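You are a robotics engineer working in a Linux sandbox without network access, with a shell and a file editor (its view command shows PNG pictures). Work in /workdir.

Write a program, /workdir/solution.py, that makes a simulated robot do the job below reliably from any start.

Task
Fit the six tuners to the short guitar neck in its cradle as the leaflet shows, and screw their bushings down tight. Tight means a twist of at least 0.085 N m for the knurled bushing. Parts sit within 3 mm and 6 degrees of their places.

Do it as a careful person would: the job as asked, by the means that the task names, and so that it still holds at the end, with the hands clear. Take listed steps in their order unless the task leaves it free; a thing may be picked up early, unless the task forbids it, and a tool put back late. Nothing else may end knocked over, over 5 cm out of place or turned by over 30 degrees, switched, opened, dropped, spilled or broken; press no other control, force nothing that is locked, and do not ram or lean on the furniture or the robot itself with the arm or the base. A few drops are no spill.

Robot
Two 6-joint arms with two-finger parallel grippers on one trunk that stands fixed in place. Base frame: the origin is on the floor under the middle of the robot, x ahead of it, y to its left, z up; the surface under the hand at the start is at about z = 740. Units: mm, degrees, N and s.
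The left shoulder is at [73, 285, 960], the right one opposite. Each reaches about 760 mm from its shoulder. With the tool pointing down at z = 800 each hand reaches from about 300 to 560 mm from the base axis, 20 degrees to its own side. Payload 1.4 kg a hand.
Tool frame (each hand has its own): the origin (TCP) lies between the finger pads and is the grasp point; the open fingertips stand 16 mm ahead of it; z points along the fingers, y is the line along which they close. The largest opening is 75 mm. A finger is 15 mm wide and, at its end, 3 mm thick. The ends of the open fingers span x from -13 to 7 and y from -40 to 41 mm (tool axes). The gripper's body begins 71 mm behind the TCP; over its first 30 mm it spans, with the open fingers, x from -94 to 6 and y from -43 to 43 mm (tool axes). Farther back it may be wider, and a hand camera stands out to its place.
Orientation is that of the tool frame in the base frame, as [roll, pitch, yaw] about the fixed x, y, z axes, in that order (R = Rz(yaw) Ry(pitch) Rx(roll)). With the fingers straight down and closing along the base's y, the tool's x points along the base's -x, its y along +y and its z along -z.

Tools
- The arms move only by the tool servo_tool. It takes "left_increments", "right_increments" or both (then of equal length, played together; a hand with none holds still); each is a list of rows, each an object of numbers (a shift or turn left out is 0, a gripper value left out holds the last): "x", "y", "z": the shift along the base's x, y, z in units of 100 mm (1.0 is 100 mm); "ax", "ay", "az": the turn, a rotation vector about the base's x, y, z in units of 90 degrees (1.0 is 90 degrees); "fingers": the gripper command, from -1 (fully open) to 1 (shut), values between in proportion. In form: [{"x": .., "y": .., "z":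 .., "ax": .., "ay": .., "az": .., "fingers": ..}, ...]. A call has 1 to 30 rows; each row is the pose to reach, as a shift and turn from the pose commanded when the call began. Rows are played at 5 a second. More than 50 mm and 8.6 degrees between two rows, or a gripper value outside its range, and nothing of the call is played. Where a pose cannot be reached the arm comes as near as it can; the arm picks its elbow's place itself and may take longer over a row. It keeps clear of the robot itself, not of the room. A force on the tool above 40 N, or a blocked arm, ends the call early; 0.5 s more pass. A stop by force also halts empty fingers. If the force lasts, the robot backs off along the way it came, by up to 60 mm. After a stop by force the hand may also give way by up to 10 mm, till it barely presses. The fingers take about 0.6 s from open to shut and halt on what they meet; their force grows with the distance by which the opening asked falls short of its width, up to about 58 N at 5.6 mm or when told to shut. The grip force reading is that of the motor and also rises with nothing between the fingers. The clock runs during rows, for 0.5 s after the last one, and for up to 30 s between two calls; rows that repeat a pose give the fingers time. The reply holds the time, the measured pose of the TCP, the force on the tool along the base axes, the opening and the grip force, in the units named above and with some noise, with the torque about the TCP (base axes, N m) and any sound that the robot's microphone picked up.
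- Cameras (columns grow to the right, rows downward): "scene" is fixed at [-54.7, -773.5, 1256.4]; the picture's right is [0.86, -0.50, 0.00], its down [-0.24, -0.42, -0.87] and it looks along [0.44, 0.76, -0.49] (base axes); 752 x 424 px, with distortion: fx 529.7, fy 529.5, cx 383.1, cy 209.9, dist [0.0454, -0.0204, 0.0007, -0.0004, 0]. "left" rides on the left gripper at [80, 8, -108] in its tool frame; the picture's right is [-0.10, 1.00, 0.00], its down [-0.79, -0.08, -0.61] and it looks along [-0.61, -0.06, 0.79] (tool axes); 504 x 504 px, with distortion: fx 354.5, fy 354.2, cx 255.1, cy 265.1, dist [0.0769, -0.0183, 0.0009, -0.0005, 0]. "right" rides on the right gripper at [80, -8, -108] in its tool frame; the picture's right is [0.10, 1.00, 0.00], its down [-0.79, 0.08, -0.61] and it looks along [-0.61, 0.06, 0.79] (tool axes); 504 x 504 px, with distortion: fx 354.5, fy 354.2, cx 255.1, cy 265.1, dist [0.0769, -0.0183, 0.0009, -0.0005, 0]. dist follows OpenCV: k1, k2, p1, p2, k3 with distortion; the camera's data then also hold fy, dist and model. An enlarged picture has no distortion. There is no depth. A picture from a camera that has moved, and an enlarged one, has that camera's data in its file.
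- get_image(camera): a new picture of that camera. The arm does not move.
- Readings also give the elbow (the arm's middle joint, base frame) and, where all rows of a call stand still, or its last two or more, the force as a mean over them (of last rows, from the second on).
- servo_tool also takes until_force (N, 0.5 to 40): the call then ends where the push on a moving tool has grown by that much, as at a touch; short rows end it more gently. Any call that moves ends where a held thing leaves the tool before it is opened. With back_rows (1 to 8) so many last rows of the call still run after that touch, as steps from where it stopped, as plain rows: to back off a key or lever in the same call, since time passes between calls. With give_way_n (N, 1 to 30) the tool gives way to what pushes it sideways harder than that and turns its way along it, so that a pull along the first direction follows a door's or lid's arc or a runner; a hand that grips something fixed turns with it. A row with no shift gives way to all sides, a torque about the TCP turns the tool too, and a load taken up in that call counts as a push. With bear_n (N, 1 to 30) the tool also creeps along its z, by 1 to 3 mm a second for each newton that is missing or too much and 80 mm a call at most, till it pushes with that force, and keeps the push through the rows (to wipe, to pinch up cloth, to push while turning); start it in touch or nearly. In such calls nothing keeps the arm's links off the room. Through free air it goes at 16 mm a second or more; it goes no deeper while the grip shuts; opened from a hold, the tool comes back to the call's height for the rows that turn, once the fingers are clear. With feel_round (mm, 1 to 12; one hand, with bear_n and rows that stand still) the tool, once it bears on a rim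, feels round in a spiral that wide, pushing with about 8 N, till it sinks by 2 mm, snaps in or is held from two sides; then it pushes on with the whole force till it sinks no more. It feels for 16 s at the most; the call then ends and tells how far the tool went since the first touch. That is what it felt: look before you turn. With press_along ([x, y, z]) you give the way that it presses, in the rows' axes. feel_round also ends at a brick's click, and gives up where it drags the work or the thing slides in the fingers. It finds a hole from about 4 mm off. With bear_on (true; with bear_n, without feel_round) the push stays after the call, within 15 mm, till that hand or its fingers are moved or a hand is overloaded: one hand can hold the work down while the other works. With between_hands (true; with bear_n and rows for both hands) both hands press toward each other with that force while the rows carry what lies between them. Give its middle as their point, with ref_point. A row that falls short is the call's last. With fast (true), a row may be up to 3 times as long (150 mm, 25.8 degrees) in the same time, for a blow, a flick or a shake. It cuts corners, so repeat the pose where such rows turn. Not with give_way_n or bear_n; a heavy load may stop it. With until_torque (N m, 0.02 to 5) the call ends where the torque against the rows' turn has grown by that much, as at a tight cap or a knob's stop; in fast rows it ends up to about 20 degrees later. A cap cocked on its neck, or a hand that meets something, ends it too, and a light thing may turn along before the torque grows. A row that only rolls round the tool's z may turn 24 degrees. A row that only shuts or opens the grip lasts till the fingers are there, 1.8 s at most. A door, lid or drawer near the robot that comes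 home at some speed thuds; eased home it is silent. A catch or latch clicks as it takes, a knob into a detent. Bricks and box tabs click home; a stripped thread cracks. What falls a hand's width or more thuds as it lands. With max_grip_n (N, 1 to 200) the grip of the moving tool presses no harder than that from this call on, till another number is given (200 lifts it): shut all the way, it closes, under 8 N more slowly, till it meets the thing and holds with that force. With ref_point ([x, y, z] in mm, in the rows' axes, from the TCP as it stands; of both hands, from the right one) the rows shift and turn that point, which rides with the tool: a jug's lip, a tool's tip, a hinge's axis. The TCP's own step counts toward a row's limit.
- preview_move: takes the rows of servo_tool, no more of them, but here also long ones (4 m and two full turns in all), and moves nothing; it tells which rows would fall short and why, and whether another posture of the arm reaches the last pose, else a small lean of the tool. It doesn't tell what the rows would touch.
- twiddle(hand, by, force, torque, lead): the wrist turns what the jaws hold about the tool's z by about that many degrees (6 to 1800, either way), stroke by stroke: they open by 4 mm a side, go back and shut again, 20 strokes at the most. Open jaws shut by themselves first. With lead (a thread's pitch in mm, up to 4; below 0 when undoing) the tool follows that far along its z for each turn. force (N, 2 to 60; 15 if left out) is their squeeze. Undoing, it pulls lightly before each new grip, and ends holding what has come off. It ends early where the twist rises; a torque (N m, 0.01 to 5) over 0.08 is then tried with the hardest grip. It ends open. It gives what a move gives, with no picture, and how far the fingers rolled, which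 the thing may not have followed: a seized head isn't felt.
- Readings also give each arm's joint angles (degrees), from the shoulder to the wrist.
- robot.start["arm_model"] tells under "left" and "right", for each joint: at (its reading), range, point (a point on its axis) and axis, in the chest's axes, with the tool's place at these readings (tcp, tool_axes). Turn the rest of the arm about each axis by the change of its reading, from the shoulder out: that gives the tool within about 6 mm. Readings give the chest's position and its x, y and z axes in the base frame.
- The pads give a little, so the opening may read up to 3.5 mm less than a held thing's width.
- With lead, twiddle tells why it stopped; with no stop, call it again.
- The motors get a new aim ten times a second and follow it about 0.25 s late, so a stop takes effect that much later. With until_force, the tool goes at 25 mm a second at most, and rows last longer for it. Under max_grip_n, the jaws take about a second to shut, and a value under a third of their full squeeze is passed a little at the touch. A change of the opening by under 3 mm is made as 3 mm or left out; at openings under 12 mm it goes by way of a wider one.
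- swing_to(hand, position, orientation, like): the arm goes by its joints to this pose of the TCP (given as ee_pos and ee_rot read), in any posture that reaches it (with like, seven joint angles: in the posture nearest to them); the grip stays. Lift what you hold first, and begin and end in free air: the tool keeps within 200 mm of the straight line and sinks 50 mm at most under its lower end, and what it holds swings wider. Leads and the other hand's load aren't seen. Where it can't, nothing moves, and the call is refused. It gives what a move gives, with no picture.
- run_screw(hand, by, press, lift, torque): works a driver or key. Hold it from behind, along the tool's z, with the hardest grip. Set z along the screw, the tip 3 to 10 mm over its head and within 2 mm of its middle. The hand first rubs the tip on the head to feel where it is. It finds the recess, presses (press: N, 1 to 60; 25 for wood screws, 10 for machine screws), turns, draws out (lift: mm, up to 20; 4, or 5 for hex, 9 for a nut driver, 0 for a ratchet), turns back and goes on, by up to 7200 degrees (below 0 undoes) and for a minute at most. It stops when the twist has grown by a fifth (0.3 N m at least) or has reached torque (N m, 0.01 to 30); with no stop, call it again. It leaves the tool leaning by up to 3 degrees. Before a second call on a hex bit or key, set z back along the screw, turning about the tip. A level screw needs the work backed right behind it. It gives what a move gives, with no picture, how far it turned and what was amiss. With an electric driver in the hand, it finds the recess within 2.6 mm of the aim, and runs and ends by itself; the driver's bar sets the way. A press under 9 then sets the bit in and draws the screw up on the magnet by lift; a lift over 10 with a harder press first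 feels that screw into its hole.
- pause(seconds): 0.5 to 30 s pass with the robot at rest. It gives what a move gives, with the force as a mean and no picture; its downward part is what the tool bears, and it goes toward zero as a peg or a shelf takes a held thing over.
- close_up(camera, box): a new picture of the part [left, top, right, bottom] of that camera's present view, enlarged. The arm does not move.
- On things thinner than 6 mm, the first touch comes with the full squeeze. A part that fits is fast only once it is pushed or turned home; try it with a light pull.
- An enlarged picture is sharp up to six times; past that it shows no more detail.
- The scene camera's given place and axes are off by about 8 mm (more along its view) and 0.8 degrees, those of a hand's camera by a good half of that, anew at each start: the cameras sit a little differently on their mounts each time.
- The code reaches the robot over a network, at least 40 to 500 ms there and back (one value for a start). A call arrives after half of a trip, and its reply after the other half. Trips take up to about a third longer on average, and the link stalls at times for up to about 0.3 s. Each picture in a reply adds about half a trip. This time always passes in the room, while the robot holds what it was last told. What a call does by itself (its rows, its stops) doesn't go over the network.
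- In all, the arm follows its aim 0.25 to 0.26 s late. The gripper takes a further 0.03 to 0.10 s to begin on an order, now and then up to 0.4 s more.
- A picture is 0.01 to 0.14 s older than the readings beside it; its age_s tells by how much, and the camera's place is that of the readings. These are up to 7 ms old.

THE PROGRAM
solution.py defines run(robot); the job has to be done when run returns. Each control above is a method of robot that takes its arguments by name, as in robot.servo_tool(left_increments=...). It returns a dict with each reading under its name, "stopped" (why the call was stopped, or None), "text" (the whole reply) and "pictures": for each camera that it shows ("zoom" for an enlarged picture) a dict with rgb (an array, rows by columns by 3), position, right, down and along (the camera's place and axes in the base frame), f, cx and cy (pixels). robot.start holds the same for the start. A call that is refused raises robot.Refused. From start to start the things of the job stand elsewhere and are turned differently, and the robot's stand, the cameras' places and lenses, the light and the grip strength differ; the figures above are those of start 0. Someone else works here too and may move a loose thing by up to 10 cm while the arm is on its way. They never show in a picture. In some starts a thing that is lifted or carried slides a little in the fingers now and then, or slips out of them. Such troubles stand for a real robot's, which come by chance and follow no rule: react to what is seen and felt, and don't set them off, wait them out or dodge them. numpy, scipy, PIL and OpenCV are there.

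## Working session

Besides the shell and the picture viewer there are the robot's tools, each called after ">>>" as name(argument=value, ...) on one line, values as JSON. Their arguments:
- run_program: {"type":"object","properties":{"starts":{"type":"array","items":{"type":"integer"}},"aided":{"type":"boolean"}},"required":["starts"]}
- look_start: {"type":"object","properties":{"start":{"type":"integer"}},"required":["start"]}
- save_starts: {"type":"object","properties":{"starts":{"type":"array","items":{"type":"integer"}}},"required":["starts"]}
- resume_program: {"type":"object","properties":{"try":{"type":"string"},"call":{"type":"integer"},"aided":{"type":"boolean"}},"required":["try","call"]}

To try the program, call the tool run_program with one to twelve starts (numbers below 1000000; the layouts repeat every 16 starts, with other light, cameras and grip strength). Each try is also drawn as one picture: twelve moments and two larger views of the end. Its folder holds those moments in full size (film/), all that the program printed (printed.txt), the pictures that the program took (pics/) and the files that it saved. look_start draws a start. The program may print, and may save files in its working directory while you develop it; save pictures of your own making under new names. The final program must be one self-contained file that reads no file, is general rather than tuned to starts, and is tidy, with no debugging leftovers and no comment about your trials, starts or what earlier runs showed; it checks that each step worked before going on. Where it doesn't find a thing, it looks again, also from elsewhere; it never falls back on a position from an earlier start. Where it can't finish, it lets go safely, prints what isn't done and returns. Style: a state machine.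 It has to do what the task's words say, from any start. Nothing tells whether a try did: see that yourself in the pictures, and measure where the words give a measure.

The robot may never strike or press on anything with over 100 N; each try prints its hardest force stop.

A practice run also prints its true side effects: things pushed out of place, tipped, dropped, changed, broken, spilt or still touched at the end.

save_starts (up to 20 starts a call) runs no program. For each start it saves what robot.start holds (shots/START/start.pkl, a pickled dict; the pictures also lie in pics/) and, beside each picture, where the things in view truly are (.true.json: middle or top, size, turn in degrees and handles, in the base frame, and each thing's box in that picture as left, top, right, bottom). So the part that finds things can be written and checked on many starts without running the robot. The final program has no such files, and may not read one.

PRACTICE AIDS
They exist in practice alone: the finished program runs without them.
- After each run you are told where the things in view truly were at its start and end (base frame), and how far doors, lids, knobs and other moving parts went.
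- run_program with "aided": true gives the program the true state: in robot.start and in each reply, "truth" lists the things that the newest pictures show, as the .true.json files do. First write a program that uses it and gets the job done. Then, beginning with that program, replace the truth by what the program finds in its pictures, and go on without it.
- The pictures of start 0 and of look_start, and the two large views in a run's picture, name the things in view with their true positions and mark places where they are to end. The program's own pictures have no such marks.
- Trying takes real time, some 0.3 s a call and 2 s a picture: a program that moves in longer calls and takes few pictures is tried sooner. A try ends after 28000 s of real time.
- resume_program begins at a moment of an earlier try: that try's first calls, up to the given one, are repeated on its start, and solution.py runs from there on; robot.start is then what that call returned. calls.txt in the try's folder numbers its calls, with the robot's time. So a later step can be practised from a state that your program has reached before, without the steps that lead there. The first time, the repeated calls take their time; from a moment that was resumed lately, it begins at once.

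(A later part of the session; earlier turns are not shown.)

```bash
cd /workdir; cat src/6_finding.py src/7_scene.py
```

```text
# ---------------------------------------------------------------- finding things

CELL = 4
CHART = np.stack(np.meshgrid(np.arange(100, 900, CELL), np.arange(-700, 700, CELL), indexing="ij"), -1)


def warmth(view):
    """How much warmer than grey each pixel is, with the camera's own colour cast taken out."""
    tint = [np.log((rgb[..., 0] + 8.0) / (rgb[..., 2] + 8.0)) for rgb in (view.rgb, view.arm.lens["rgb"])]
    return tint[0] - np.percentile(tint[1], 40)


def blue(view):
    return warmth(view) < -0.22


def wooden(view):
    return warmth(view) > 0.25


def rosewood(view):
    red, green, blue_ = np.moveaxis(np.log(cv2.blur(view.rgb, (3, 3)) + 8.0), -1, 0)
    return red + blue_ - 2 * green > 0.1


def pale(view):
    return (view.image[..., 2] > 1.1 * np.median(view.image[..., 2][view.open()])) & (warmth(view) < 0.35)


def chart(views, z, feature):
    """A level plane from above: 1 where the views show the feature, -1 where they don't, 0 where unseen."""
    total, count = np.zeros((2, *CHART.shape[:2]), np.float32)
    for view in views:
        pixels = view.project(np.dstack([CHART, np.full(CHART.shape[:2], z)])).astype(np.float32)
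        layers = np.dstack([np.ones(view.rgb.shape[:2]), feature(view)]) * view.open()[..., None]
        seen, found = np.moveaxis(cv2.remap(np.float32(layers), pixels, None, cv2.INTER_LINEAR), -1, 0)
        total, count = total + 2 * found - seen, count + seen
    return total / np.maximum(count, 1)


def match(views, z, patches, yaws=range(0, 360, 3)):
    """The level pose at which patches, given as (feature, weight, low corner, high corner), suit the views best."""
    reach = int(max(length(box(low, high)).max() for _, _, low, high in patches) / CELL) + 1
    charts = {feature: chart(views, z, feature) for feature, *_ in patches}
    best = (-np.inf, None)
    for yaw in yaws:
        score = 0
        for feature, plane in charts.items():
            kernel = np.zeros((2 * reach + 1, 2 * reach + 1), np.float32)
            for _, weight, low, high in [patch for patch in patches if patch[0] is feature]:
                corners = box(low, high)[[0, 1, 3, 2]] @ about(Z, yaw)[:2, :2].T / CELL + reach
                cv2.fillConvexPoly(kernel, np.int32(16 * corners[:, ::-1]), weight, shift=4)
            score = score + cv2.filter2D(plane, -1, kernel, borderType=cv2.BORDER_CONSTANT)
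        if score.max() > best[0]:
            best = score.max(), pose([*CHART.reshape(-1, 2)[score.argmax()], z], about(Z, yaw))
    return best[1]


CRADLE_PATCHES = [(blue, -1, (-56, -76), (56, 76)), (blue, 2, (-41, -62), (41, 62))]


def find_cradle(view, spread):
    """Finds the cradle by its block; it reaches from there toward the robot's left."""
    rough = match([view], BLOCK_TOP - 4, CRADLE_PATCHES, range(-90, 90, 3))
    rough = search(CRADLE, spin(raised(rough, 4), range(-6, 7, 2)), [view], grid(12, 1.5), 1.5)[0]
    return fit(CRADLE, rough, [view], spread, (6, 4, 3, 2, 1.5, 1, 1, 0.5, 0.5))


NECK_PATCHES = [(rosewood, -0.5, (-45, 0), (45, 530)), (rosewood, 1, (-22, 84), (22, 512)),
                (wooden, -1, (-50, -92), (50, 60)), (wooden, 1, (-36, -76), (36, 70))]
BOARD_PATCHES = [(wooden, -1, (-145, -80), (145, 80)), (wooden, 1, (-125, -60), (125, 60))]
LEAFLET_PATCHES = [(pale, -1, (-30, -240), (20, 240)), (pale, 1, (0, -210), (30, 210))]
LEVEL = (10, 10, 0.2, 0.05, 0.05, 3)


def find_large(shape, patches, z, views):
    """Finds the neck, the board or the leaflet."""
    rough = search(shape, spin(match(views, z, patches), np.arange(-2, 2.1, 0.5)), views, grid(10, 2), 2.5)[0]
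    return fit(shape, rough, views, LEVEL, (6, 4, 4, 3, 3, 2))


def spots(view, least):
    """Pixels at which something small differs from all that lies round it, the palest first."""
    scale = max(view.scale(view.at_height(view.centre, TABLE)), 0.7)
    image = cv2.resize(view.image, None, fx=1 / scale, fy=1 / scale, interpolation=cv2.INTER_AREA)
    free = cv2.resize(np.float32(view.open(1.5)), image.shape[1::-1])
    rows, columns = free.shape
    padded = np.pad(image, ((21, 21), (21, 21), (0, 0)), constant_values=99)
    ring = [padded[i:i + rows, j:j + columns] for i, j in np.int32(lathe((20, 0), sides=32)[:, :2] + 21.5)]
    novelty = np.partition([length(image - other) for other in ring], 1, axis=0)[1]
    strength = cv2.GaussianBlur(np.minimum(novelty, 3) * free, (0, 0), 4)
    peaks = np.argwhere((strength > least) & (strength == cv2.dilate(strength, np.ones((13, 13)))))
    peaks = sorted(peaks, key=lambda peak: -(strength * image[..., 2])[tuple(peak)])
    return [(peak[::-1] + 0.5) * scale - 0.5 for peak in peaks]


TILTS = np.array([about(about(Z, yaw) @ X, lean) for lean in (11, 22) for yaw in range(0, 360, 30)])


def anchored(kind, points, rotations):
    return pose(points, rotations) @ pose(-kind.anchor)


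def resting(kind, rotations, level):
    """Heights of the anchor, where the part lies on a level with the given rotations."""
    return level + ((kind.anchor - kind.shape.corners) @ rotations[:, 2].T).max(0)


def best_fit(shape, poses, view, reach, spread=(4, 4, 4, 5, 5, 5), tries=3):
    """The best fit that starts from one of the poses, shifted across the view."""
    starts = search(shape, poses, [view], grid(reach, 1, view.camera[:3, :2].T), 0.9)[:tries]
    return max([fit(shape, T, [view], spread, (2, 1.5, 1, 0.7, 0.5)) for T in starts], key=lambda found: found.support)


def identify(kind, view, pixel, level):
    """The pose in which a part of this kind best explains the spot at a pixel."""
    fits = []
    for rotations in kind.rests:
        points = np.array([view.at_height(pixel, z) for z in resting(kind, rotations, level)])
        fits.append(best_fit(kind.shape, anchored(kind, points, rotations), view, 7))
        T = fits[0].pose
        if len(fits) == 1 and 0.3 < fits[0].support < kind.proof + 0.1:
            fits.append(best_fit(kind.shape, anchored(kind, apply(T, kind.anchor), TILTS @ T[:3, :3]), view, 4))
        if fits[-1].support > kind.proof + 0.1:
            break
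    return max(fits, key=lambda found: found.support)


def sight_cradle(arm, cradle, first):
    """What a new picture of the block tells for calibration."""
    if first:
        view = arm.look()
        found = find_cradle(view, (15, 15, 15, 6, 6, 6))
    else:
        view = arm.look(cradle.position, 190)
        rough = search(CRADLE, [cradle.pose], [view], grid(21, 1.5), 1.5)[0]
        found = fit(CRADLE, rough, [view], (10, 10, 10, 4, 4, 4), (4, 3, 2, 1, 1, 0.5, 0.5))
    return [sighting(view, found, True)] if found.support > 0.4 else []


def sight_fingers(arm):
    view = arm.look(arm.tool()[:3, 3], max(arm.width + 40, 70))
    view.screens, shape = [], gripper(arm.width)
    rough = search(shape, [view.tool], [view], grid(9, 0.75, view.camera[:3, :2].T), 0.75)[0]
    found = fit(shape, rough, [view], (6, 6, 6, 1, 1, 1), (3, 2, 1, 1, 0.5, 0.5))
    return [sighting(view, found, False)] if found.support > 0.3 else []
# ---------------------------------------------------------------- what is where

ON_TABLE = (3, 3, 0.3, 0.05, 0.05, 0.3)


def flat_on(T, z):
    return pose([*T[:2, 3], z], about(Z, bearing(T[:3, 0])))


class Part(Thing):
    """A tuner or a bushing; place is its index in PLACES once it is fitted."""

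    def __init__(self, kind, T):
        super().__init__(kind.shape, T)
        self.kind, self.place, self.mishaps = kind, None, 0
        self.turned, self.tight = 0, False

    @property
    def anchor(self):
        return apply(self.pose, self.kind.anchor)

    @property
    def middle(self):
        return apply(self.pose, (self.shape.corners.min(0) + self.shape.corners.max(0)) / 2)


class Scene:
    """What the cameras have shown so far."""

    def __init__(self):
        self.trunk, self.bounds = Thing(TRUNK, np.eye(4)), Thing(UNSEEN, np.eye(4))
        self.cradle = self.neck = self.board = self.leaflet = None
        self.parts, self.dismissed = [], []
        self.seen = np.zeros(CHART.shape[:2], bool)

    def things(self, *but):
        known = [self.trunk, self.cradle, self.neck, self.board, self.leaflet, *self.parts]
        return [thing for thing in known if thing is not None and thing not in but]

    def forget(self, thing):
        self.parts = [part for part in self.parts if part is not thing]
        if thing is self.neck:
            self.neck = None

    def relief(self, *but):
        return Relief([self.bounds, *self.things(self.trunk, *but)])

    def loose(self, kind=None):
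        return [part for part in self.parts if part.place is None and kind in (None, part.kind)]

    def fitted(self, kind):
        return {part.place: part for part in self.parts if part.place is not None and part.kind is kind}

    def missing(self, kind):
        return len(PLACES) - len(self.loose(kind)) - len(self.fitted(kind))

    def pocket(self, place):
        """The pose of a tuner in its pocket."""
        return self.cradle.pose @ pose(PLACES[place] - POCKET_DEPTH * Z, about(Z, bearing(PLACES[place] * X)))

    def neck_error(self):
        """The shift and turn by which the neck lies off its seat."""
        return gap(NECK_SEAT, inv(self.cradle.pose) @ self.neck.pose)

    def onto(self, view, *subjects):
        """The view of the subjects, past everything else."""
        return view.past(self.things(self.board, *subjects))

    def level(self, view, pixel):
        """The height of what a part lies on that shows at a pixel."""
        levels = np.arange(BLOCK_TOP + 40, TABLE - 0.1, -0.2)
        points = view.at_height(np.tile(pixel, (len(levels), 1)), levels[:, None] + 7)
        ground = Relief(self.things(self.trunk, self.leaflet, *self.parts)).under(points[:, None] + grid(4, 4)).min(1)
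        return levels[np.argmax(ground >= levels - 0.1)]

    def track(self, thing, view, spread, reach=0, least=0.35):
        """Follows a thing to where the view shows it; tells whether it does."""
        view = self.onto(view, thing)
        found = (best_fit(thing.shape, [thing.pose], view, reach, spread) if reach
                 else fit(thing.shape, thing.pose, [view], spread, (4, 3, 2, 1, 0.7, 0.5)))
        if found.support > least:
            thing.pose = found.pose
        return found.support > least

    def in_sight(self, thing, view):
        """How many of a thing's edge samples lie in plain view."""
        return len(self.onto(view, thing).edges(thing.shape, thing.pose)[0])

    def examine(self, arm, point, level):
        """Enlarges a spot, and notes the part that it turns out to be."""
        view = self.onto(arm.look(point, 100))
        for kind in (BUSHINGS, TUNERS):
            found = identify(kind, view, view.project(point), level)
            if found.support > kind.proof and view.shows(apply(found.pose, kind.shape.corners)).mean() > 0.6:
                part = Part(kind, found.pose)
                self.parts = [other for other in self.parts if length(other.anchor - part.anchor) > 11] + [part]
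                return
        self.dismissed.append(point)

    def take_stock(self, arm, keen=False):
        """Brings the loose parts up to date with what the arm's camera shows; if keen, also on cradle and neck."""
        view = arm.look()
        for part in self.loose():
            if self.onto(view, part).shows(part.middle + grid(14, 7), 0).mean() > 0.9 or self.in_sight(part, view) > 100:
                if not self.track(part, view, (4, 4, 2, 0.3, 0.3, 2), 13, part.kind.proof - 0.15):
                    self.forget(part)
        for pixel in spots(self.onto(view, self.cradle, self.neck) if keen else self.onto(view), 1.3 if keen else 1.5):
            level = self.level(view, pixel)
            point = view.at_height(pixel, level + 7)
            doubts = sum(length(point - other) < 9 for other in self.dismissed)
            plain = self.onto(view, self.cradle, self.neck).shows(point + grid(4, 4), 2).all()
            if plain and doubts < 2 and self.within(point) and length(point - view.eye) < 450:
                self.examine(arm, point, level)
        shown = chart([view.past(self.things(self.board, *self.parts))], TABLE + 7, lambda _: np.ones(view.size)) > 0.9
        near = length(CHART - view.eye[:2]) < 1.1 * (view.eye[2] - TABLE)
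        self.seen |= near & (cv2.erode(np.uint8(shown), disc(2)) > 0)
        return view

    def within(self, points):
        local = (points[..., :2] - self.cradle.position[:2]) @ self.cradle.pose[:2, :2]
        return ((local > WORK_AREA[0]) & (local < WORK_AREA[1])).all(-1)

    def unseen(self, focus):
        """The middle of the patch that is most worth looking at near a focus, or None if all is seen."""
        ground = (self.relief().under(CHART, 10) < TABLE + 20) & (CHART[..., 0] > 150)
        share = cv2.GaussianBlur(np.float32(ground & self.within(CHART) & ~self.seen), (0, 0), 40 / CELL)
        worth = np.where((share > 0.2) & ground & ~self.seen, share * np.exp(-length(CHART - focus[:2]) / 130), 0)
        if worth.max() > 0:
            point = CHART.reshape(-1, 2)[worth.argmax()]
            self.seen |= length(CHART - point) < 40
            return np.r_[point, TABLE]

    def sight(self, part, arm):
        """Measures a loose part from close by; tells whether it is there."""
        view = self.onto(arm.look(part.middle, 1.2 * np.ptp(part.shape.corners, axis=0).max() + 30), part)
        pixel = view.project(part.anchor)
        fits = [best_fit(part.shape, [part.pose], view, 5)]
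        if fits[0].support < part.kind.proof + 0.1:
            fits.append(identify(part.kind, view, pixel, self.level(view, pixel)))
        found = max(fits, key=lambda found: found.support)
        if found.support > part.kind.proof - 0.1:
            part.pose = found.pose
        return found.support > part.kind.proof - 0.1

    # ---- the large things

    def find_large_things(self, views):
        views = [view.past([self.trunk, self.cradle]) for view in views]
        if self.neck is None:
            fits = [find_large(NECK, NECK_PATCHES, z, views) for z in (TABLE + HEAD_THICKNESS, BLOCK_TOP + NECK_SEAT[2, 3])]
            found = max(fits, key=lambda found: found.support)
            askew = fit(NECK, found.pose, views, (9, 9, 9, 2, 5, 2), (9, 6, 4, 3, 2))
            found = askew if askew.support > found.support + 0.12 else found
            self.neck = Thing(NECK, found.pose) if found.support > 0.45 else None
        if self.board is None:
            found = find_large(BOARD, BOARD_PATCHES, TABLE + BOARD_THICKNESS, views)
            T = max(spin(found.pose, (0, 180)), key=lambda T: support(PEGS, T, views, grid(2, 0.5), 0.7).max())
            self.board = Thing(BOARD, T) if found.support > 0.45 else None
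        if self.leaflet is None:
            found = find_large(LEAFLET, LEAFLET_PATCHES, TABLE, views)
            if found.support > 0.4:
                self.leaflet, self.bounds = Thing(LEAFLET, found.pose), Thing(NEIGHBOURS, self.cradle.pose)

    def track_large_things(self, view):
        """Follows the board and the loose neck; tells whether they are still there, and forgets them if not."""
        if self.board and self.in_sight(self.board, view) > 40 and not self.track(self.board, view, ON_TABLE, least=0.3):
            self.board = None
            return False
        if not self.neck_over_block() and self.in_sight(self.neck, view) > 40 and not self.track(self.neck, view, ON_TABLE):
            self.neck = None
        return self.neck is not None

    def track_fretboard(self, view):
        """Follows the lying neck from over its middle: across by its sides, lengthwise by its frets."""
        if not self.track(self.neck, view, (6, 2, 1, 0.1, 0.3, 0.5)):
            return False
        along = [self.neck.pose[:3, 1]]
        self.neck.pose = search(FRETS, shifted(self.neck.pose, grid(112, 8, along)), [view], grid(4, 0.5, along), 0.6)[0]
        return True

    def track_neck(self, view):
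        """Follows the neck while it is carried, and may have turned in the fingers."""
        if self.track(self.neck, view, (4, 4, 4, 1.5, 3, 1.5), least=0.6):
            return True
        middle = pose([0, NECK_MIDDLE, 0])
        tips = pose(rotation=turn(grid((8, 10), (2, 5), (X, Y))))
        view = self.onto(view, self.neck)
        rough = search(NECK, self.neck.pose @ middle @ tips @ inv(middle), [view], grid(16, 2), 2)[:3]
        found = max([fit(NECK, T, [view], (6, 6, 6, 2, 4, 2), (5, 4, 3, 2, 1, 0.7, 0.5)) for T in rough],
                    key=lambda found: found.support)
        if found.support > 0.45:
            self.neck.pose = found.pose
        return found.support > 0.45

    def local(self, thing, view):
        """The move that takes the cradle or the neck from where it is noted to where this view shows it."""
        views = [self.onto(view, thing)]
        starts = thing.pose, search(thing.shape, [thing.pose], views, grid(6, 1), 0.7)[0]
        found = max([fit(thing.shape, T, views, (3, 3, 1, 0.3, 0.3, 0.5), (2, 1, 0.7, 0.5), thing.pose) for T in starts],
                    key=lambda found: found.support)
        if found.support < 0.2:
            raise Trouble("the cradle or the neck is not where it was")
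        return found.pose @ inv(thing.pose)

    def neck_over_block(self):
        return self.neck is not None and length(self.neck_error()[:2]) < 70

    def neck_is_seated(self):
        """Whether the neck lies level, at the height at which it rests on the tuners and in the saddle."""
        _, _, height, pitch, roll, _ = np.abs(self.neck_error())
        return height < 2 and pitch < 0.6 and roll < 1.8

    def track_cradle(self, view):
        """Follows the cradle, or the neck where that lies on it; tells whether the view shows it."""
        if self.neck.position[2] > BLOCK_TOP:
            if not self.track_neck(view):
                return False
            if self.fitted(BUSHINGS) or self.neck_is_seated():
                self.neck.pose = flat_on(self.neck.pose, BLOCK_TOP + NECK_SEAT[2, 3])
                self.track(self.neck, view, ON_TABLE)
            T = self.neck.pose @ inv(NECK_SEAT) if self.neck_is_seated() else self.cradle.pose
        else:
            view, spread = self.onto(view, self.cradle), (10, 10, 1, 0.3, 0.3, 3)
            fits = fit(CRADLE, self.cradle.pose, [view], spread, (3, 2, 1, 0.7, 0.5)), find_cradle(view, spread)
            found = max(fits, key=lambda found: found.support)
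            if found.support < 0.33:
                return False
            T = found.pose
        if (strides(gap(self.cradle.pose, T)) > (2.5, 1)).any():
            self.cradle.pose = flat_on(T, BLOCK_TOP)
        return True

    # ---- fitted parts

    def goals(self, kind, place):
        """The poses at which a held part is let go into its place."""
        if kind is TUNERS:
            return raised(self.pocket(place), 4)[None]
        return spin(self.neck.pose @ pose(PLACES[place] + 7 * Z), range(0, 360, 15))

    def post_top(self, place, view):
        tuner = self.fitted(TUNERS)[place]
        move = self.local(self.neck, view)
        T = move @ self.neck.pose @ pose(PLACES[place] - (NECK_SEAT[2, 3] + POCKET_DEPTH) * Z)
        found = fit(POST, T, [self.onto(view, tuner)], (0.5, 0.5, 0.05, 0.01, 0.01, 0.01), (1, 0.7, 0.5, 0.4))
        return apply(found.pose if found.support > 0.4 else T, POST_TOP * Z)

    def check_tuner(self, part, view):
        """Tells whether a tuner sits in its pocket; if not, it counts as loose or as lost."""
        move = self.local(self.neck if self.neck_over_block() else self.cradle, view)
        pocket = self.pocket(part.place)
        part.pose = move @ pocket
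        seen = self.track(part, view, (2, 2, 1, 3, 3, 3), 3, 0.4)
        error = gap(move @ pocket, part.pose)
        part.pose = inv(move) @ part.pose
        if seen and length(error[:3]) < 1.8 and length(error[3:]) < 6.5:
            return True
        part.place = None
        if not seen:
            self.forget(part)
        return False

    def check_bushing(self, part, view):
        """How high a bushing's head stands over the headstock; None if it isn't on its post, and then it counts as lost."""
        hole, fits = self.neck.pose @ pose(PLACES[part.place]), {}
        views = [self.onto(view, part, self.fitted(TUNERS).get(part.place))]
        for height in (1, 3, 5, 7):
            rough = search(mounted(height), [hole], views, grid(4, 0.5))[0]
            fits[height] = fit(mounted(height), rough, views, (2, 2, 0.2, 1, 1, 0.01), (0.7, 0.5, 0.4))
        height = max(fits, key=lambda height: fits[height].support)
        if fits[height].support < 0.68:
            self.forget(part)
            return None
        part.pose = raised(fits[height].pose, height - STEM)
        return height
```

```bash
cd /workdir; cat src/8_planning.py; sed -n 1,260p src/9_job.py
```

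```text
# ---------------------------------------------------------------- choosing grasps

HOVER, LAST_LOOK = 55, 18
RELAY = 7
STROKE_STEP = 5

Choice = namedtuple("Choice", "cost thing arm grip tool")


def backed(tools, distance, slant=2):
    """Tool poses drawn back the way they come: up, along the fingers and off the trunk, between the fingers' flats."""
    off_trunk = np.multiply.outer(np.clip((215 - tools[..., 0, 3]) / 50, 0, 0.9), X)
    closing, way = tools[..., :3, 1], unit(Z - slant * tools[..., :3, 2])
    way = np.where(off_trunk > 0, np.maximum(way, off_trunk), way)
    return shifted(tools, distance * unit(way - closing * (closing * way).sum(-1, keepdims=True)))


def reachable(arm, tools):
    """Whether the fingers point down well enough and the joints stay within their ranges."""
    good = (tools[..., 2, 2] < -0.45) & (np.abs(tools[..., 2, 1]) < 0.6)
    if good.any():
        q = inverse(arm.side, tools[good])
        good[good] = ((q > JOINT_LOW) & (q < JOINT_HIGH)).all(-1)
    return good


def reach_cost(arm, tools):
    """What it costs to bring the joints to each tool pose; infinite where they can't get there."""
    margin = np.minimum(arm.margin(tools), arm.margin(raised(tools, HOVER)))
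    elbow = arm.joints(tools)[:, 2]
    return np.where(margin > 1, np.maximum(8 - margin, 0) / 4 + np.maximum(55 - elbow, 0) / 10, np.inf)


def room_cost(arm, tools, grip_, relief, thinning=1):
    """What it costs to have the hand this close to other things; infinite where it would touch them."""
    body = hand_skin(grip_.width + 1, grip_.opening)[::thinning]
    least, ample = [arm.room(relief, tools, body, margin) for margin in (2, 5)]
    for height in (20, HOVER):
        least = np.minimum(least, arm.room(relief, backed(tools, height), body[::3], 2))
    return np.where(least > 1.5, np.clip(3 - ample, 0, 6) / 2, np.inf)


def effort(arm, tools, grip_, relief):
    """The cost of each tool pose, from a rough outline of the hand."""
    cost, good = np.full(tools.shape[:-2], np.inf), reachable(arm, tools)
    if good.any():
        cost[good] = reach_cost(arm, tools[good]) + room_cost(arm, tools[good], grip_, relief, 11)
    return cost


def cheapest(arm, tools, costs, grip_, relief, watched=None, bound=np.inf):
    """The cost and index of the best of many tool poses, over which the camera sees a watched point.

    The cost is infinite if none of them costs less than the bound."""
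    shape, tools, costs = costs.shape, tools.reshape(-1, 4, 4), costs.ravel()
    order = np.argsort(costs)[:(costs < bound).sum()]
    order, best = order[reachable(arm, tools[order])], (np.inf, 0)
    for batch in np.split(order, range(150, len(order), 150)):
        batch = batch[costs[batch] < bound]
        if len(batch) == 0:
            break
        total = costs[batch] + reach_cost(arm, tools[batch]) + arm.journey(tools[batch]) / 4
        if watched is not None:
            for height, surcharge in ((HOVER, np.inf), (LAST_LOOK, 2)):
                cameras = backed(tools[batch], height) @ arm.mount()
                askew = angle(watched - cameras[:, :3, 3], cameras[:, :3, 2]) > 30
                total[askew | relief.hides(watched, cameras[:, :3, 3], 5)] += surcharge
        hopeful = total + room_cost(arm, tools[batch], grip_, relief, 11) < bound
        if hopeful.any():
            total = total[hopeful] + room_cost(arm, tools[batch[hopeful]], grip_, relief)
            if total.min() < bound:
                bound, best = total.min(), (total.min(), batch[hopeful][total.argmin()])
    return best[0], np.unravel_index(best[1], shape)


def clearings(scene, arms, count=5):
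    """Free places on the table, spread out, at which a part can be laid down."""
    relief = scene.relief()
    room = cv2.distanceTransform(np.uint8(relief.widened(0) < TABLE + 1), cv2.DIST_L2, 5)
    points = apply(scene.cradle.pose, grid((400, 400), 10) + (TABLE - BLOCK_TOP) * Z)
    room = room[tuple(relief.cells(points).T)]
    distance = np.min([np.abs(length((points - ARM_BASE[arm.side])[:, :2]) - 400) for arm in arms], 0)
    merit = np.minimum(room, 110) - np.maximum(distance - 60, 0) / 2
    merit[(room < 45) | (points[:, 0] < max(scene.cradle.position[0] - 120, 260))] = -np.inf
    chosen = []
    while len(chosen) < count and merit.max() > -np.inf:
        chosen.append(points[merit.argmax()])
        merit[length(points - chosen[-1]) < 110] = -np.inf
    return np.reshape(chosen, (-1, 3))


class Route:
    """The cheapest ways to get a part to one of its goals, laying it down and taking it anew where need be."""

    def __init__(self, kind, goals, scene, arms, relays):
        self.kind, self.goals, self.scene = kind, goals, scene
        self.options = [(arm, grip_) for arm in arms for grip_ in kind.grips]
        relief = scene.relief(*scene.fitted(TUNERS).values()) if kind is BUSHINGS else scene.relief()
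        direct = [self.fitting(arm, grip_, relief) for arm, grip_ in self.options]
        self.onward, self.stages, self.values = direct, np.zeros((0, 4, 4)), np.zeros(0)
        if relays:
            self.add_stages(clearings(scene, arms), direct, relief)

    def fitting(self, arm, grip_, relief):
        costs = np.full(len(grip_.tools), np.inf)
        tools = grip_.tools[grip_.fitting]
        if len(tools):
            lean = angle(tools[:, :3, 2], -Z)
            costs[grip_.fitting] = 1.5 * effort(arm, self.goals[:, None] @ tools, grip_, relief).min(0) + lean / 15
        return costs

    def add_stages(self, places, direct, relief):
        rest, tip, surcharge = np.transpose(self.kind.laydowns)
        rotations = (about(Z, np.arange(0, 360, 30)) @ about(Y, rest + tip)[:, None]).reshape(-1, 3, 3)
        points = places[:, None] * [1, 1, 0] + np.outer(resting(self.kind, rotations, TABLE), Z)
        points = points + rotations @ (self.kind.anchor - self.kind.shape.corners.mean(0)) * [1, 1, 0]
        stages = anchored(self.kind, points, rotations).reshape(len(places), len(rest), -1, 4, 4)
        costs = [effort(arm, stages[..., None, :, :] @ grip_.tools, grip_, relief) for arm, grip_ in self.options]
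        settled = [np.flatnonzero((rest == way) & (tip == 0))[0] for way in rest]
        for _ in range(3):
            values = np.min([(cost + grip_.costs + onward).min(-1)
                             for cost, (_, grip_), onward in zip(costs, self.options, self.onward)], 0)
            values = values[:, settled] + surcharge[:, None] + RELAY
            self.onward = [np.minimum(ending, (cost + values[..., None]).min((0, 1, 2), initial=np.inf))
                           for cost, ending in zip(costs, direct)]
        self.stages, self.values = stages.reshape(-1, 4, 4), values.ravel()

    def pick(self, part, like=None, bound=np.inf):
        """The best way to take a part, keeping to an earlier choice as far as that is still good."""
        turns, surcharge = self.kind.likenesses
        relief, choices = self.scene.relief(part), []
        sunk = np.clip(-relief.room(part.pose[None], part.shape.corners)[0], 0, 3)
        poses = anchored(self.kind, part.anchor + sunk * Z, part.pose[:3, :3] @ turns)
        for (arm, grip_), onward in zip(self.options, self.onward):
            tools = poses[:, None] @ grip_.tools
            costs = surcharge[:, None] + grip_.costs + onward + 2 * part.mishaps
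            if like is not None:
                likeness = (tools[..., :3, :3] * like.tool[:3, :3]).sum((-1, -2))
                costs = costs + 3 * ((likeness < 2.96) | (arm is not like.arm) | (grip_ is not like.grip))
            cost, index = cheapest(arm, tools, costs, grip_, relief, part.anchor, bound)
            choices.append(Choice(cost, part, arm, grip_, raised(tools[index], -sunk)))
            bound = min(bound, cost)
        return min(choices, key=lambda choice: choice.cost)

    def easiest(self, parts):
        choice = self.pick(parts[0])
        for part in parts[1:]:
            choice = min(choice, self.pick(part, bound=choice.cost), key=lambda choice: choice.cost)
        return choice

    def destination(self, hold):
        """Where to take the held part: the index of a goal or None, and its pose there."""
        grasp = inv(hold.offset)
        fits = angle(grasp[2, :3], hold.grip.tools[hold.grip.fitting, 2, :3]).min(initial=90) < 7
        poses = np.vstack([self.goals, self.stages])
        costs = np.r_[np.full(len(self.goals), 0 if fits else np.inf), self.values]
        cost, (index,) = cheapest(hold.arm, poses @ grasp, costs, hold.grip, self.scene.relief(hold.thing))
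        if cost == np.inf:
            raise Trouble(f"the {self.kind.name} can't be brought on as it lies in the fingers")
        return (index if index < len(self.goals) else None), poses[index]


def neck_choice(arm, scene, goal):
    """The best way to take the neck for laying it down at a goal."""
    costs = NECK_GRIP.costs + effort(arm, goal @ NECK_GRIP.tools, NECK_GRIP, scene.relief(scene.neck))
    tools = scene.neck.pose @ NECK_GRIP.tools
    cost, index = cheapest(arm, tools, costs, NECK_GRIP, scene.relief(scene.neck))
    return Choice(cost, scene.neck, arm, NECK_GRIP, tools[index])


def strokes(arms, foot, relief):
    """The arm and the tool poses, in clockwise order, for the longest screwing stroke about a point."""
    best = (-np.inf, None, None)
    for arm in arms:
        yaws = bearing(foot - ARM_BASE[arm.side]) + np.arange(130, -131, -STROKE_STEP)
        for lean in (0, 5, 10, 15, 20, 25):
            corner = pose(rotation=hand(0, lean)) @ pose([-lean / 6, 0, -TIP])
            tools = pose(foot, about(Z, yaws)) @ corner
            usable = (arm.margin(tools) > 4) & (arm.joints(tools)[:, 2] > 42)
            usable &= arm.room(relief, tools, hand_skin(14, 25), 2) > 0.5
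            runs = np.split(np.arange(len(yaws)), np.flatnonzero(np.diff(usable)) + 1)
            run = max(runs, key=lambda run: usable[run].sum())
            merit = 5 * usable[run].sum() - 2 * lean - 3 * np.maximum(60 - arm.joints(tools[run])[:, 2], 0).max()
            if usable[run].sum() > 12 and merit > best[0]:
                best = merit, arm, tools[run]
    if best[1] is None:
        raise Trouble("neither arm can turn a bushing at its post")
    return best[1:]
# ---------------------------------------------------------------- the job

class State(Enum):
    """Each state is carried out by the Job's method of the same name, which returns the next one."""
    CALIBRATE = "calibrate"
    SURVEY = "survey"
    DECIDE = "decide"
    SEARCH = "search"
    FETCH = "fetch"
    CARRY = "carry"
    SEAT_TUNER = "seat_tuner"
    LAY_NECK = "lay_neck"
    LIFT_NECK_OFF = "lift_neck_off"
    SET_BUSHING = "set_bushing"
    SCREW = "screw"
    INSPECT = "inspect"
    RECOVER = "recover"
    FINISH = "finish"


# A thing in the fingers; offset is its pose in the tool's frame.
Hold = namedtuple("Hold", "arm thing grip offset")

FIRST_LOOKS = [pose([320, y, 980], hand(yaw, 8)) for y, yaw in ((30, -15), (180, 0), (-60, -30))]
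OVERVIEW = [(60, -190), (170, -60), (170, 100), (170, 280)]
LIFT = 75
TWIST, THREAD = 0.1, 6 * 360
MOST_TROUBLES, MOST_STEPS, MOST_SEARCHES = 25, 400, 3


class Job:
    def __init__(self, robot):
        self.robot = robot
        self.arms = self.left, self.right = Arm("left", robot), Arm("right", robot)
        self.scene = Scene()
        self.out = set(self.arms)
        self.hold = self.route = self.places = self.place = self.goal = self.neck_home = None
        self.focus, self.searches, self.eyes = None, 0, []
        self.calibrated = self.neck_seated = self.inspected = False
        self.troubles = 0

    def run(self, state=State.CALIBRATE):
        for _ in range(MOST_STEPS):
            if state is State.FINISH or self.troubles > MOST_TROUBLES:
                break
            try:
                state = getattr(self, state.value)()
            except Exception as trouble:
                print(f"Trouble in {state.name}: {trouble}")
                self.troubles += 1
                state = State.RECOVER
        self.finish()

    # ---- getting about

    def obstacles(self):
        return self.scene.relief(*([self.hold.thing] if self.hold else []))

    def park(self, arm):
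        side = np.sign(ARM_BASE[arm.side][1])
        arm.travel(pose([230, 495 * side, 990], hand(45 * side)), self.obstacles())
        self.out.discard(arm)

    def go(self, arm, T, opening=None, beside=None):
        """Brings a tool to a pose, with the other arm parked unless it is to stay beside."""
        for other in self.out - {arm, beside}:
            self.park(other)
        self.out.add(arm)
        arm.travel(T, self.obstacles(), opening)

    def face(self, point, distance, unlike=()):
        """Brings one of the cameras to where it sees a point; returns its arm, or None if neither can."""
        relief = self.obstacles()
        options = [(arm.vantage(point, distance, relief, unlike), arm) for arm in self.arms]
        (cost, T), arm = min(options, key=lambda option: option[0][0] + 1.5 * (option[1] not in self.out))
        if cost < np.inf:
            self.go(arm, T, OPEN)
            return arm

    # ---- finding out what is where

    def calibrate(self):
        scene = self.scene
        for arm in self.arms:
            arm.errors[:] = 0
            arm.take_charge()
        for T in FIRST_LOOKS:
            self.go(self.left, T, OPEN)
            found = find_cradle(self.left.look(), (15, 15, 15, 6, 6, 6))
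            if found.support > 0.4:
                break
        else:
            raise Trouble("the cradle is not to be seen")
        scene.cradle = Thing(CRADLE, flat_on(found.pose, BLOCK_TOP))
        scene.bounds = Thing(UNSURVEYED, scene.cradle.pose)
        sightings = []
        for arm in self.arms:
            for count, T in enumerate(calibration_tour(arm, scene.cradle.position, self.obstacles(), 12)):
                self.go(arm, T, {1: 45, 2: 16}.get(count, OPEN))
                sightings += sight_cradle(arm, scene.cradle, count == 0) + (sight_fingers(arm) if count < 3 else [])
                misfits = calibrate(sightings, scene.cradle) if sightings else []
            if sum(misfit < 8 for misfit, seen in zip(misfits, sightings) if seen.arm is arm) < 9:
                raise Trouble(f"the {arm.side} arm's pictures of the cradle don't agree")
        self.calibrated, self.focus = True, scene.cradle.position + [60, -180, 0]
        return State.SURVEY

    def survey(self):
        scene, views = self.scene, []
        for _ in range(3):
            unlike = [view.eye for view in views]
            for x, y in OVERVIEW:
                arm = self.face(apply(scene.cradle.pose, [x, y, TABLE - BLOCK_TOP]), 400, unlike)
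                views += [arm.look()] if arm else []
            scene.find_large_things(views)
            if scene.neck and scene.board and scene.leaflet:
                break
        if scene.neck is None:
            raise Trouble("the neck is not to be seen")
        if self.neck_home is None:
            self.neck_home = scene.neck.pose
        return State.DECIDE

    def decide(self):
        scene = self.scene
        if scene.neck is None:
            return State.SURVEY
        if len(scene.fitted(TUNERS)) < len(PLACES) and scene.neck_over_block():
            return State.FINISH if scene.fitted(BUSHINGS) else State.LIFT_NECK_OFF
        if max(scene.missing(TUNERS), scene.missing(BUSHINGS)) > 0 and self.searches < MOST_SEARCHES:
            return State.SEARCH
        if len(scene.fitted(TUNERS)) < len(PLACES):
            return State.FETCH if scene.loose(TUNERS) else State.FINISH
        if not self.neck_seated:
            return State.LAY_NECK if self.inspected else State.INSPECT
        if len(scene.fitted(BUSHINGS)) < len(PLACES) and scene.loose(BUSHINGS):
            return State.FETCH
        if not all(part.tight for part in scene.fitted(BUSHINGS).values()):
            return State.SCREW
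        return State.FINISH if self.inspected else State.INSPECT

    def look_for(self, point, searches=0):
        """Starts a new search round a point."""
        self.focus, self.searches = point, searches
        self.scene.seen[:], self.scene.dismissed = False, []

    def search(self):
        point = self.scene.unseen(self.focus)
        if point is None:
            self.look_for(self.focus, self.searches + 1)
            return State.DECIDE
        unlike = [eye for eye, aim in self.eyes if length(aim - point) < 100] if self.searches else []
        arm = self.face(point, 320 - 40 * self.searches, unlike)
        if arm:
            keen = self.searches > 0 or self.troubles > 0 and length(point - self.focus) < 150
            self.eyes.append((self.scene.take_stock(arm, keen).eye, point))
        return State.DECIDE

    # ---- taking and carrying

    def fetch(self):
        scene = self.scene
        kind = BUSHINGS if self.neck_seated else TUNERS
        self.places = [place for place in range(len(PLACES)) if place not in scene.fitted(kind)]
        goals = np.vstack([scene.goals(kind, place) for place in self.places])
        for relays in (False, True):
            self.route = Route(kind, goals, scene, self.arms, relays)
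            choice = self.route.easiest(scene.loose(kind))
            if choice.cost < RELAY + 3:
                break
        if choice.cost == np.inf:
            raise Trouble(f"there is no way to take a {kind.name}")
        part = choice.thing
        for _ in range(4):
            self.go(choice.arm, backed(choice.tool, HOVER), choice.grip.opening)
            if not scene.track_large_things(scene.take_stock(choice.arm)):
                self.look_for(part.position)
                return State.SURVEY
            if part not in scene.parts or not scene.sight(part, choice.arm):
                scene.forget(part)
                self.look_for(part.position)
                return State.DECIDE
            earlier, choice = choice, self.route.pick(part, choice)
            if choice.cost > earlier.cost + RELAY:
                return State.DECIDE
            same = choice.arm is earlier.arm and choice.grip is earlier.grip
            if same and (strides(gap(earlier.tool, choice.tool)) < (12, 12)).all():
                self.take(choice, 75)
                return State.CARRY
        raise Trouble(f"the {kind.name} looks different from every side")

    def take(self, choice, size):
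        """From above a thing: goes down, looks once more, grips and lifts."""
        _, thing, arm, grip_, tool = choice
        grasp = inv(thing.pose) @ tool
        arm.line(backed(tool, LAST_LOOK), hold=2)
        self.scene.track(thing, arm.look(apply(tool, TIP * Z), size), (3, 3, 1, 1, 1, 1))
        tool = thing.pose @ grasp
        arm.line(backed(tool, 6), stride=8, hold=2)
        arm.creep(tool, gain=0.3, hold=2)
        if arm.tool()[2, 3] > tool[2, 3] + 3:
            raise Trouble("the fingers met something on their way down")
        arm.grip(0)
        if abs(arm.width - grip_.width) > 2 + grip_.width / 10:
            raise Trouble(f"the jaws closed on {arm.width:.0f} mm instead of {grip_.width}")
        offset = inv(arm.tool()) @ thing.pose
        centring = (inv(grasp) - offset)[1, 3] * Y
        self.hold = Hold(arm, thing, grip_, shifted(offset, centring / 2))
        arm.load = apply(self.hold.offset, thing.shape.corners)
        arm.line(raised(tool, 10), stride=5, hold=0)
        arm.line(raised(tool, LIFT) if thing is self.scene.neck else raised(backed(tool, HOVER, 0), 10), hold=2)

    def study_hold(self, view, depth=0.3):
        """Measures how the part lies in the fingers; depth is how unsure its distance from the camera is."""
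        arm, part, _, offset = self.hold
        part.pose = view.tool @ offset
        view = self.scene.onto(view, part)
        sight = unit(part.middle - view.eye)
        axes = np.transpose([np.cross(view.tool[:3, 1], sight), view.tool[:3, 1], sight])
        found = fit(part.shape, part.pose, [view], (2, 1, depth, 2, 5, 2), (2, 1.5, 1, 0.7, 0.5), axes=axes)
        if found.support < part.kind.proof or length(gap(part.pose, found.pose)[:3]) > 2.5:
            centre = pose(TIP * Z / 2)
            poses = view.tool @ centre @ pose(rotation=about(Y, np.arange(-42, 43, 6))) @ inv(centre) @ offset
            found = max(found, best_fit(part.shape, poses, view, 8), key=lambda found: found.support)
        if found.support < part.kind.proof - 0.15:
            raise Trouble(f"the {part.kind.name} is not to be made out in the fingers")
        part.pose = found.pose
        self.hold = self.hold._replace(offset=inv(view.tool) @ part.pose)
        arm.load = apply(self.hold.offset, part.shape.corners)

    def carry(self):
        arm, part, _, offset = self.hold
        part.pose = arm.tool() @ offset
        self.study_hold(arm.look(part.middle, 70), 3)
        goal, T = self.route.destination(self.hold)
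        self.go(arm, raised(T, HOVER if goal is None else 35) @ inv(self.hold.offset))
        if goal is not None:
            self.place, self.goal = self.places[goal * len(self.places) // len(self.route.goals)], T
            return State.SET_BUSHING if part.kind is BUSHINGS else State.SEAT_TUNER
        part.pose = arm.tool() @ self.hold.offset
        self.study_hold(arm.look(part.middle, 70))
        self.lay_down(T)
        if not self.scene.sight(part, arm):
            self.scene.forget(part)
            self.look_for(part.position)
        return State.DECIDE

    def lay_down(self, T):
        arm, tool = self.hold.arm, T @ inv(self.hold.offset)
        arm.line(raised(tool, 8), stride=12)
        arm.creep(raised(tool, -0.5), hold=2)
        self.let_go()

    def let_go(self):
        """Opens the fingers and draws them clear."""
        arm, thing, grip_, offset = self.hold
        tool = arm.tool()
        thing.pose, self.hold, arm.load = tool @ offset, None, np.zeros((0, 3))
        arm.grip(grip_.opening)
        arm.line(backed(tool, 12), stride=6, hold=0)
        arm.line(backed(tool, 45), hold=2)
```

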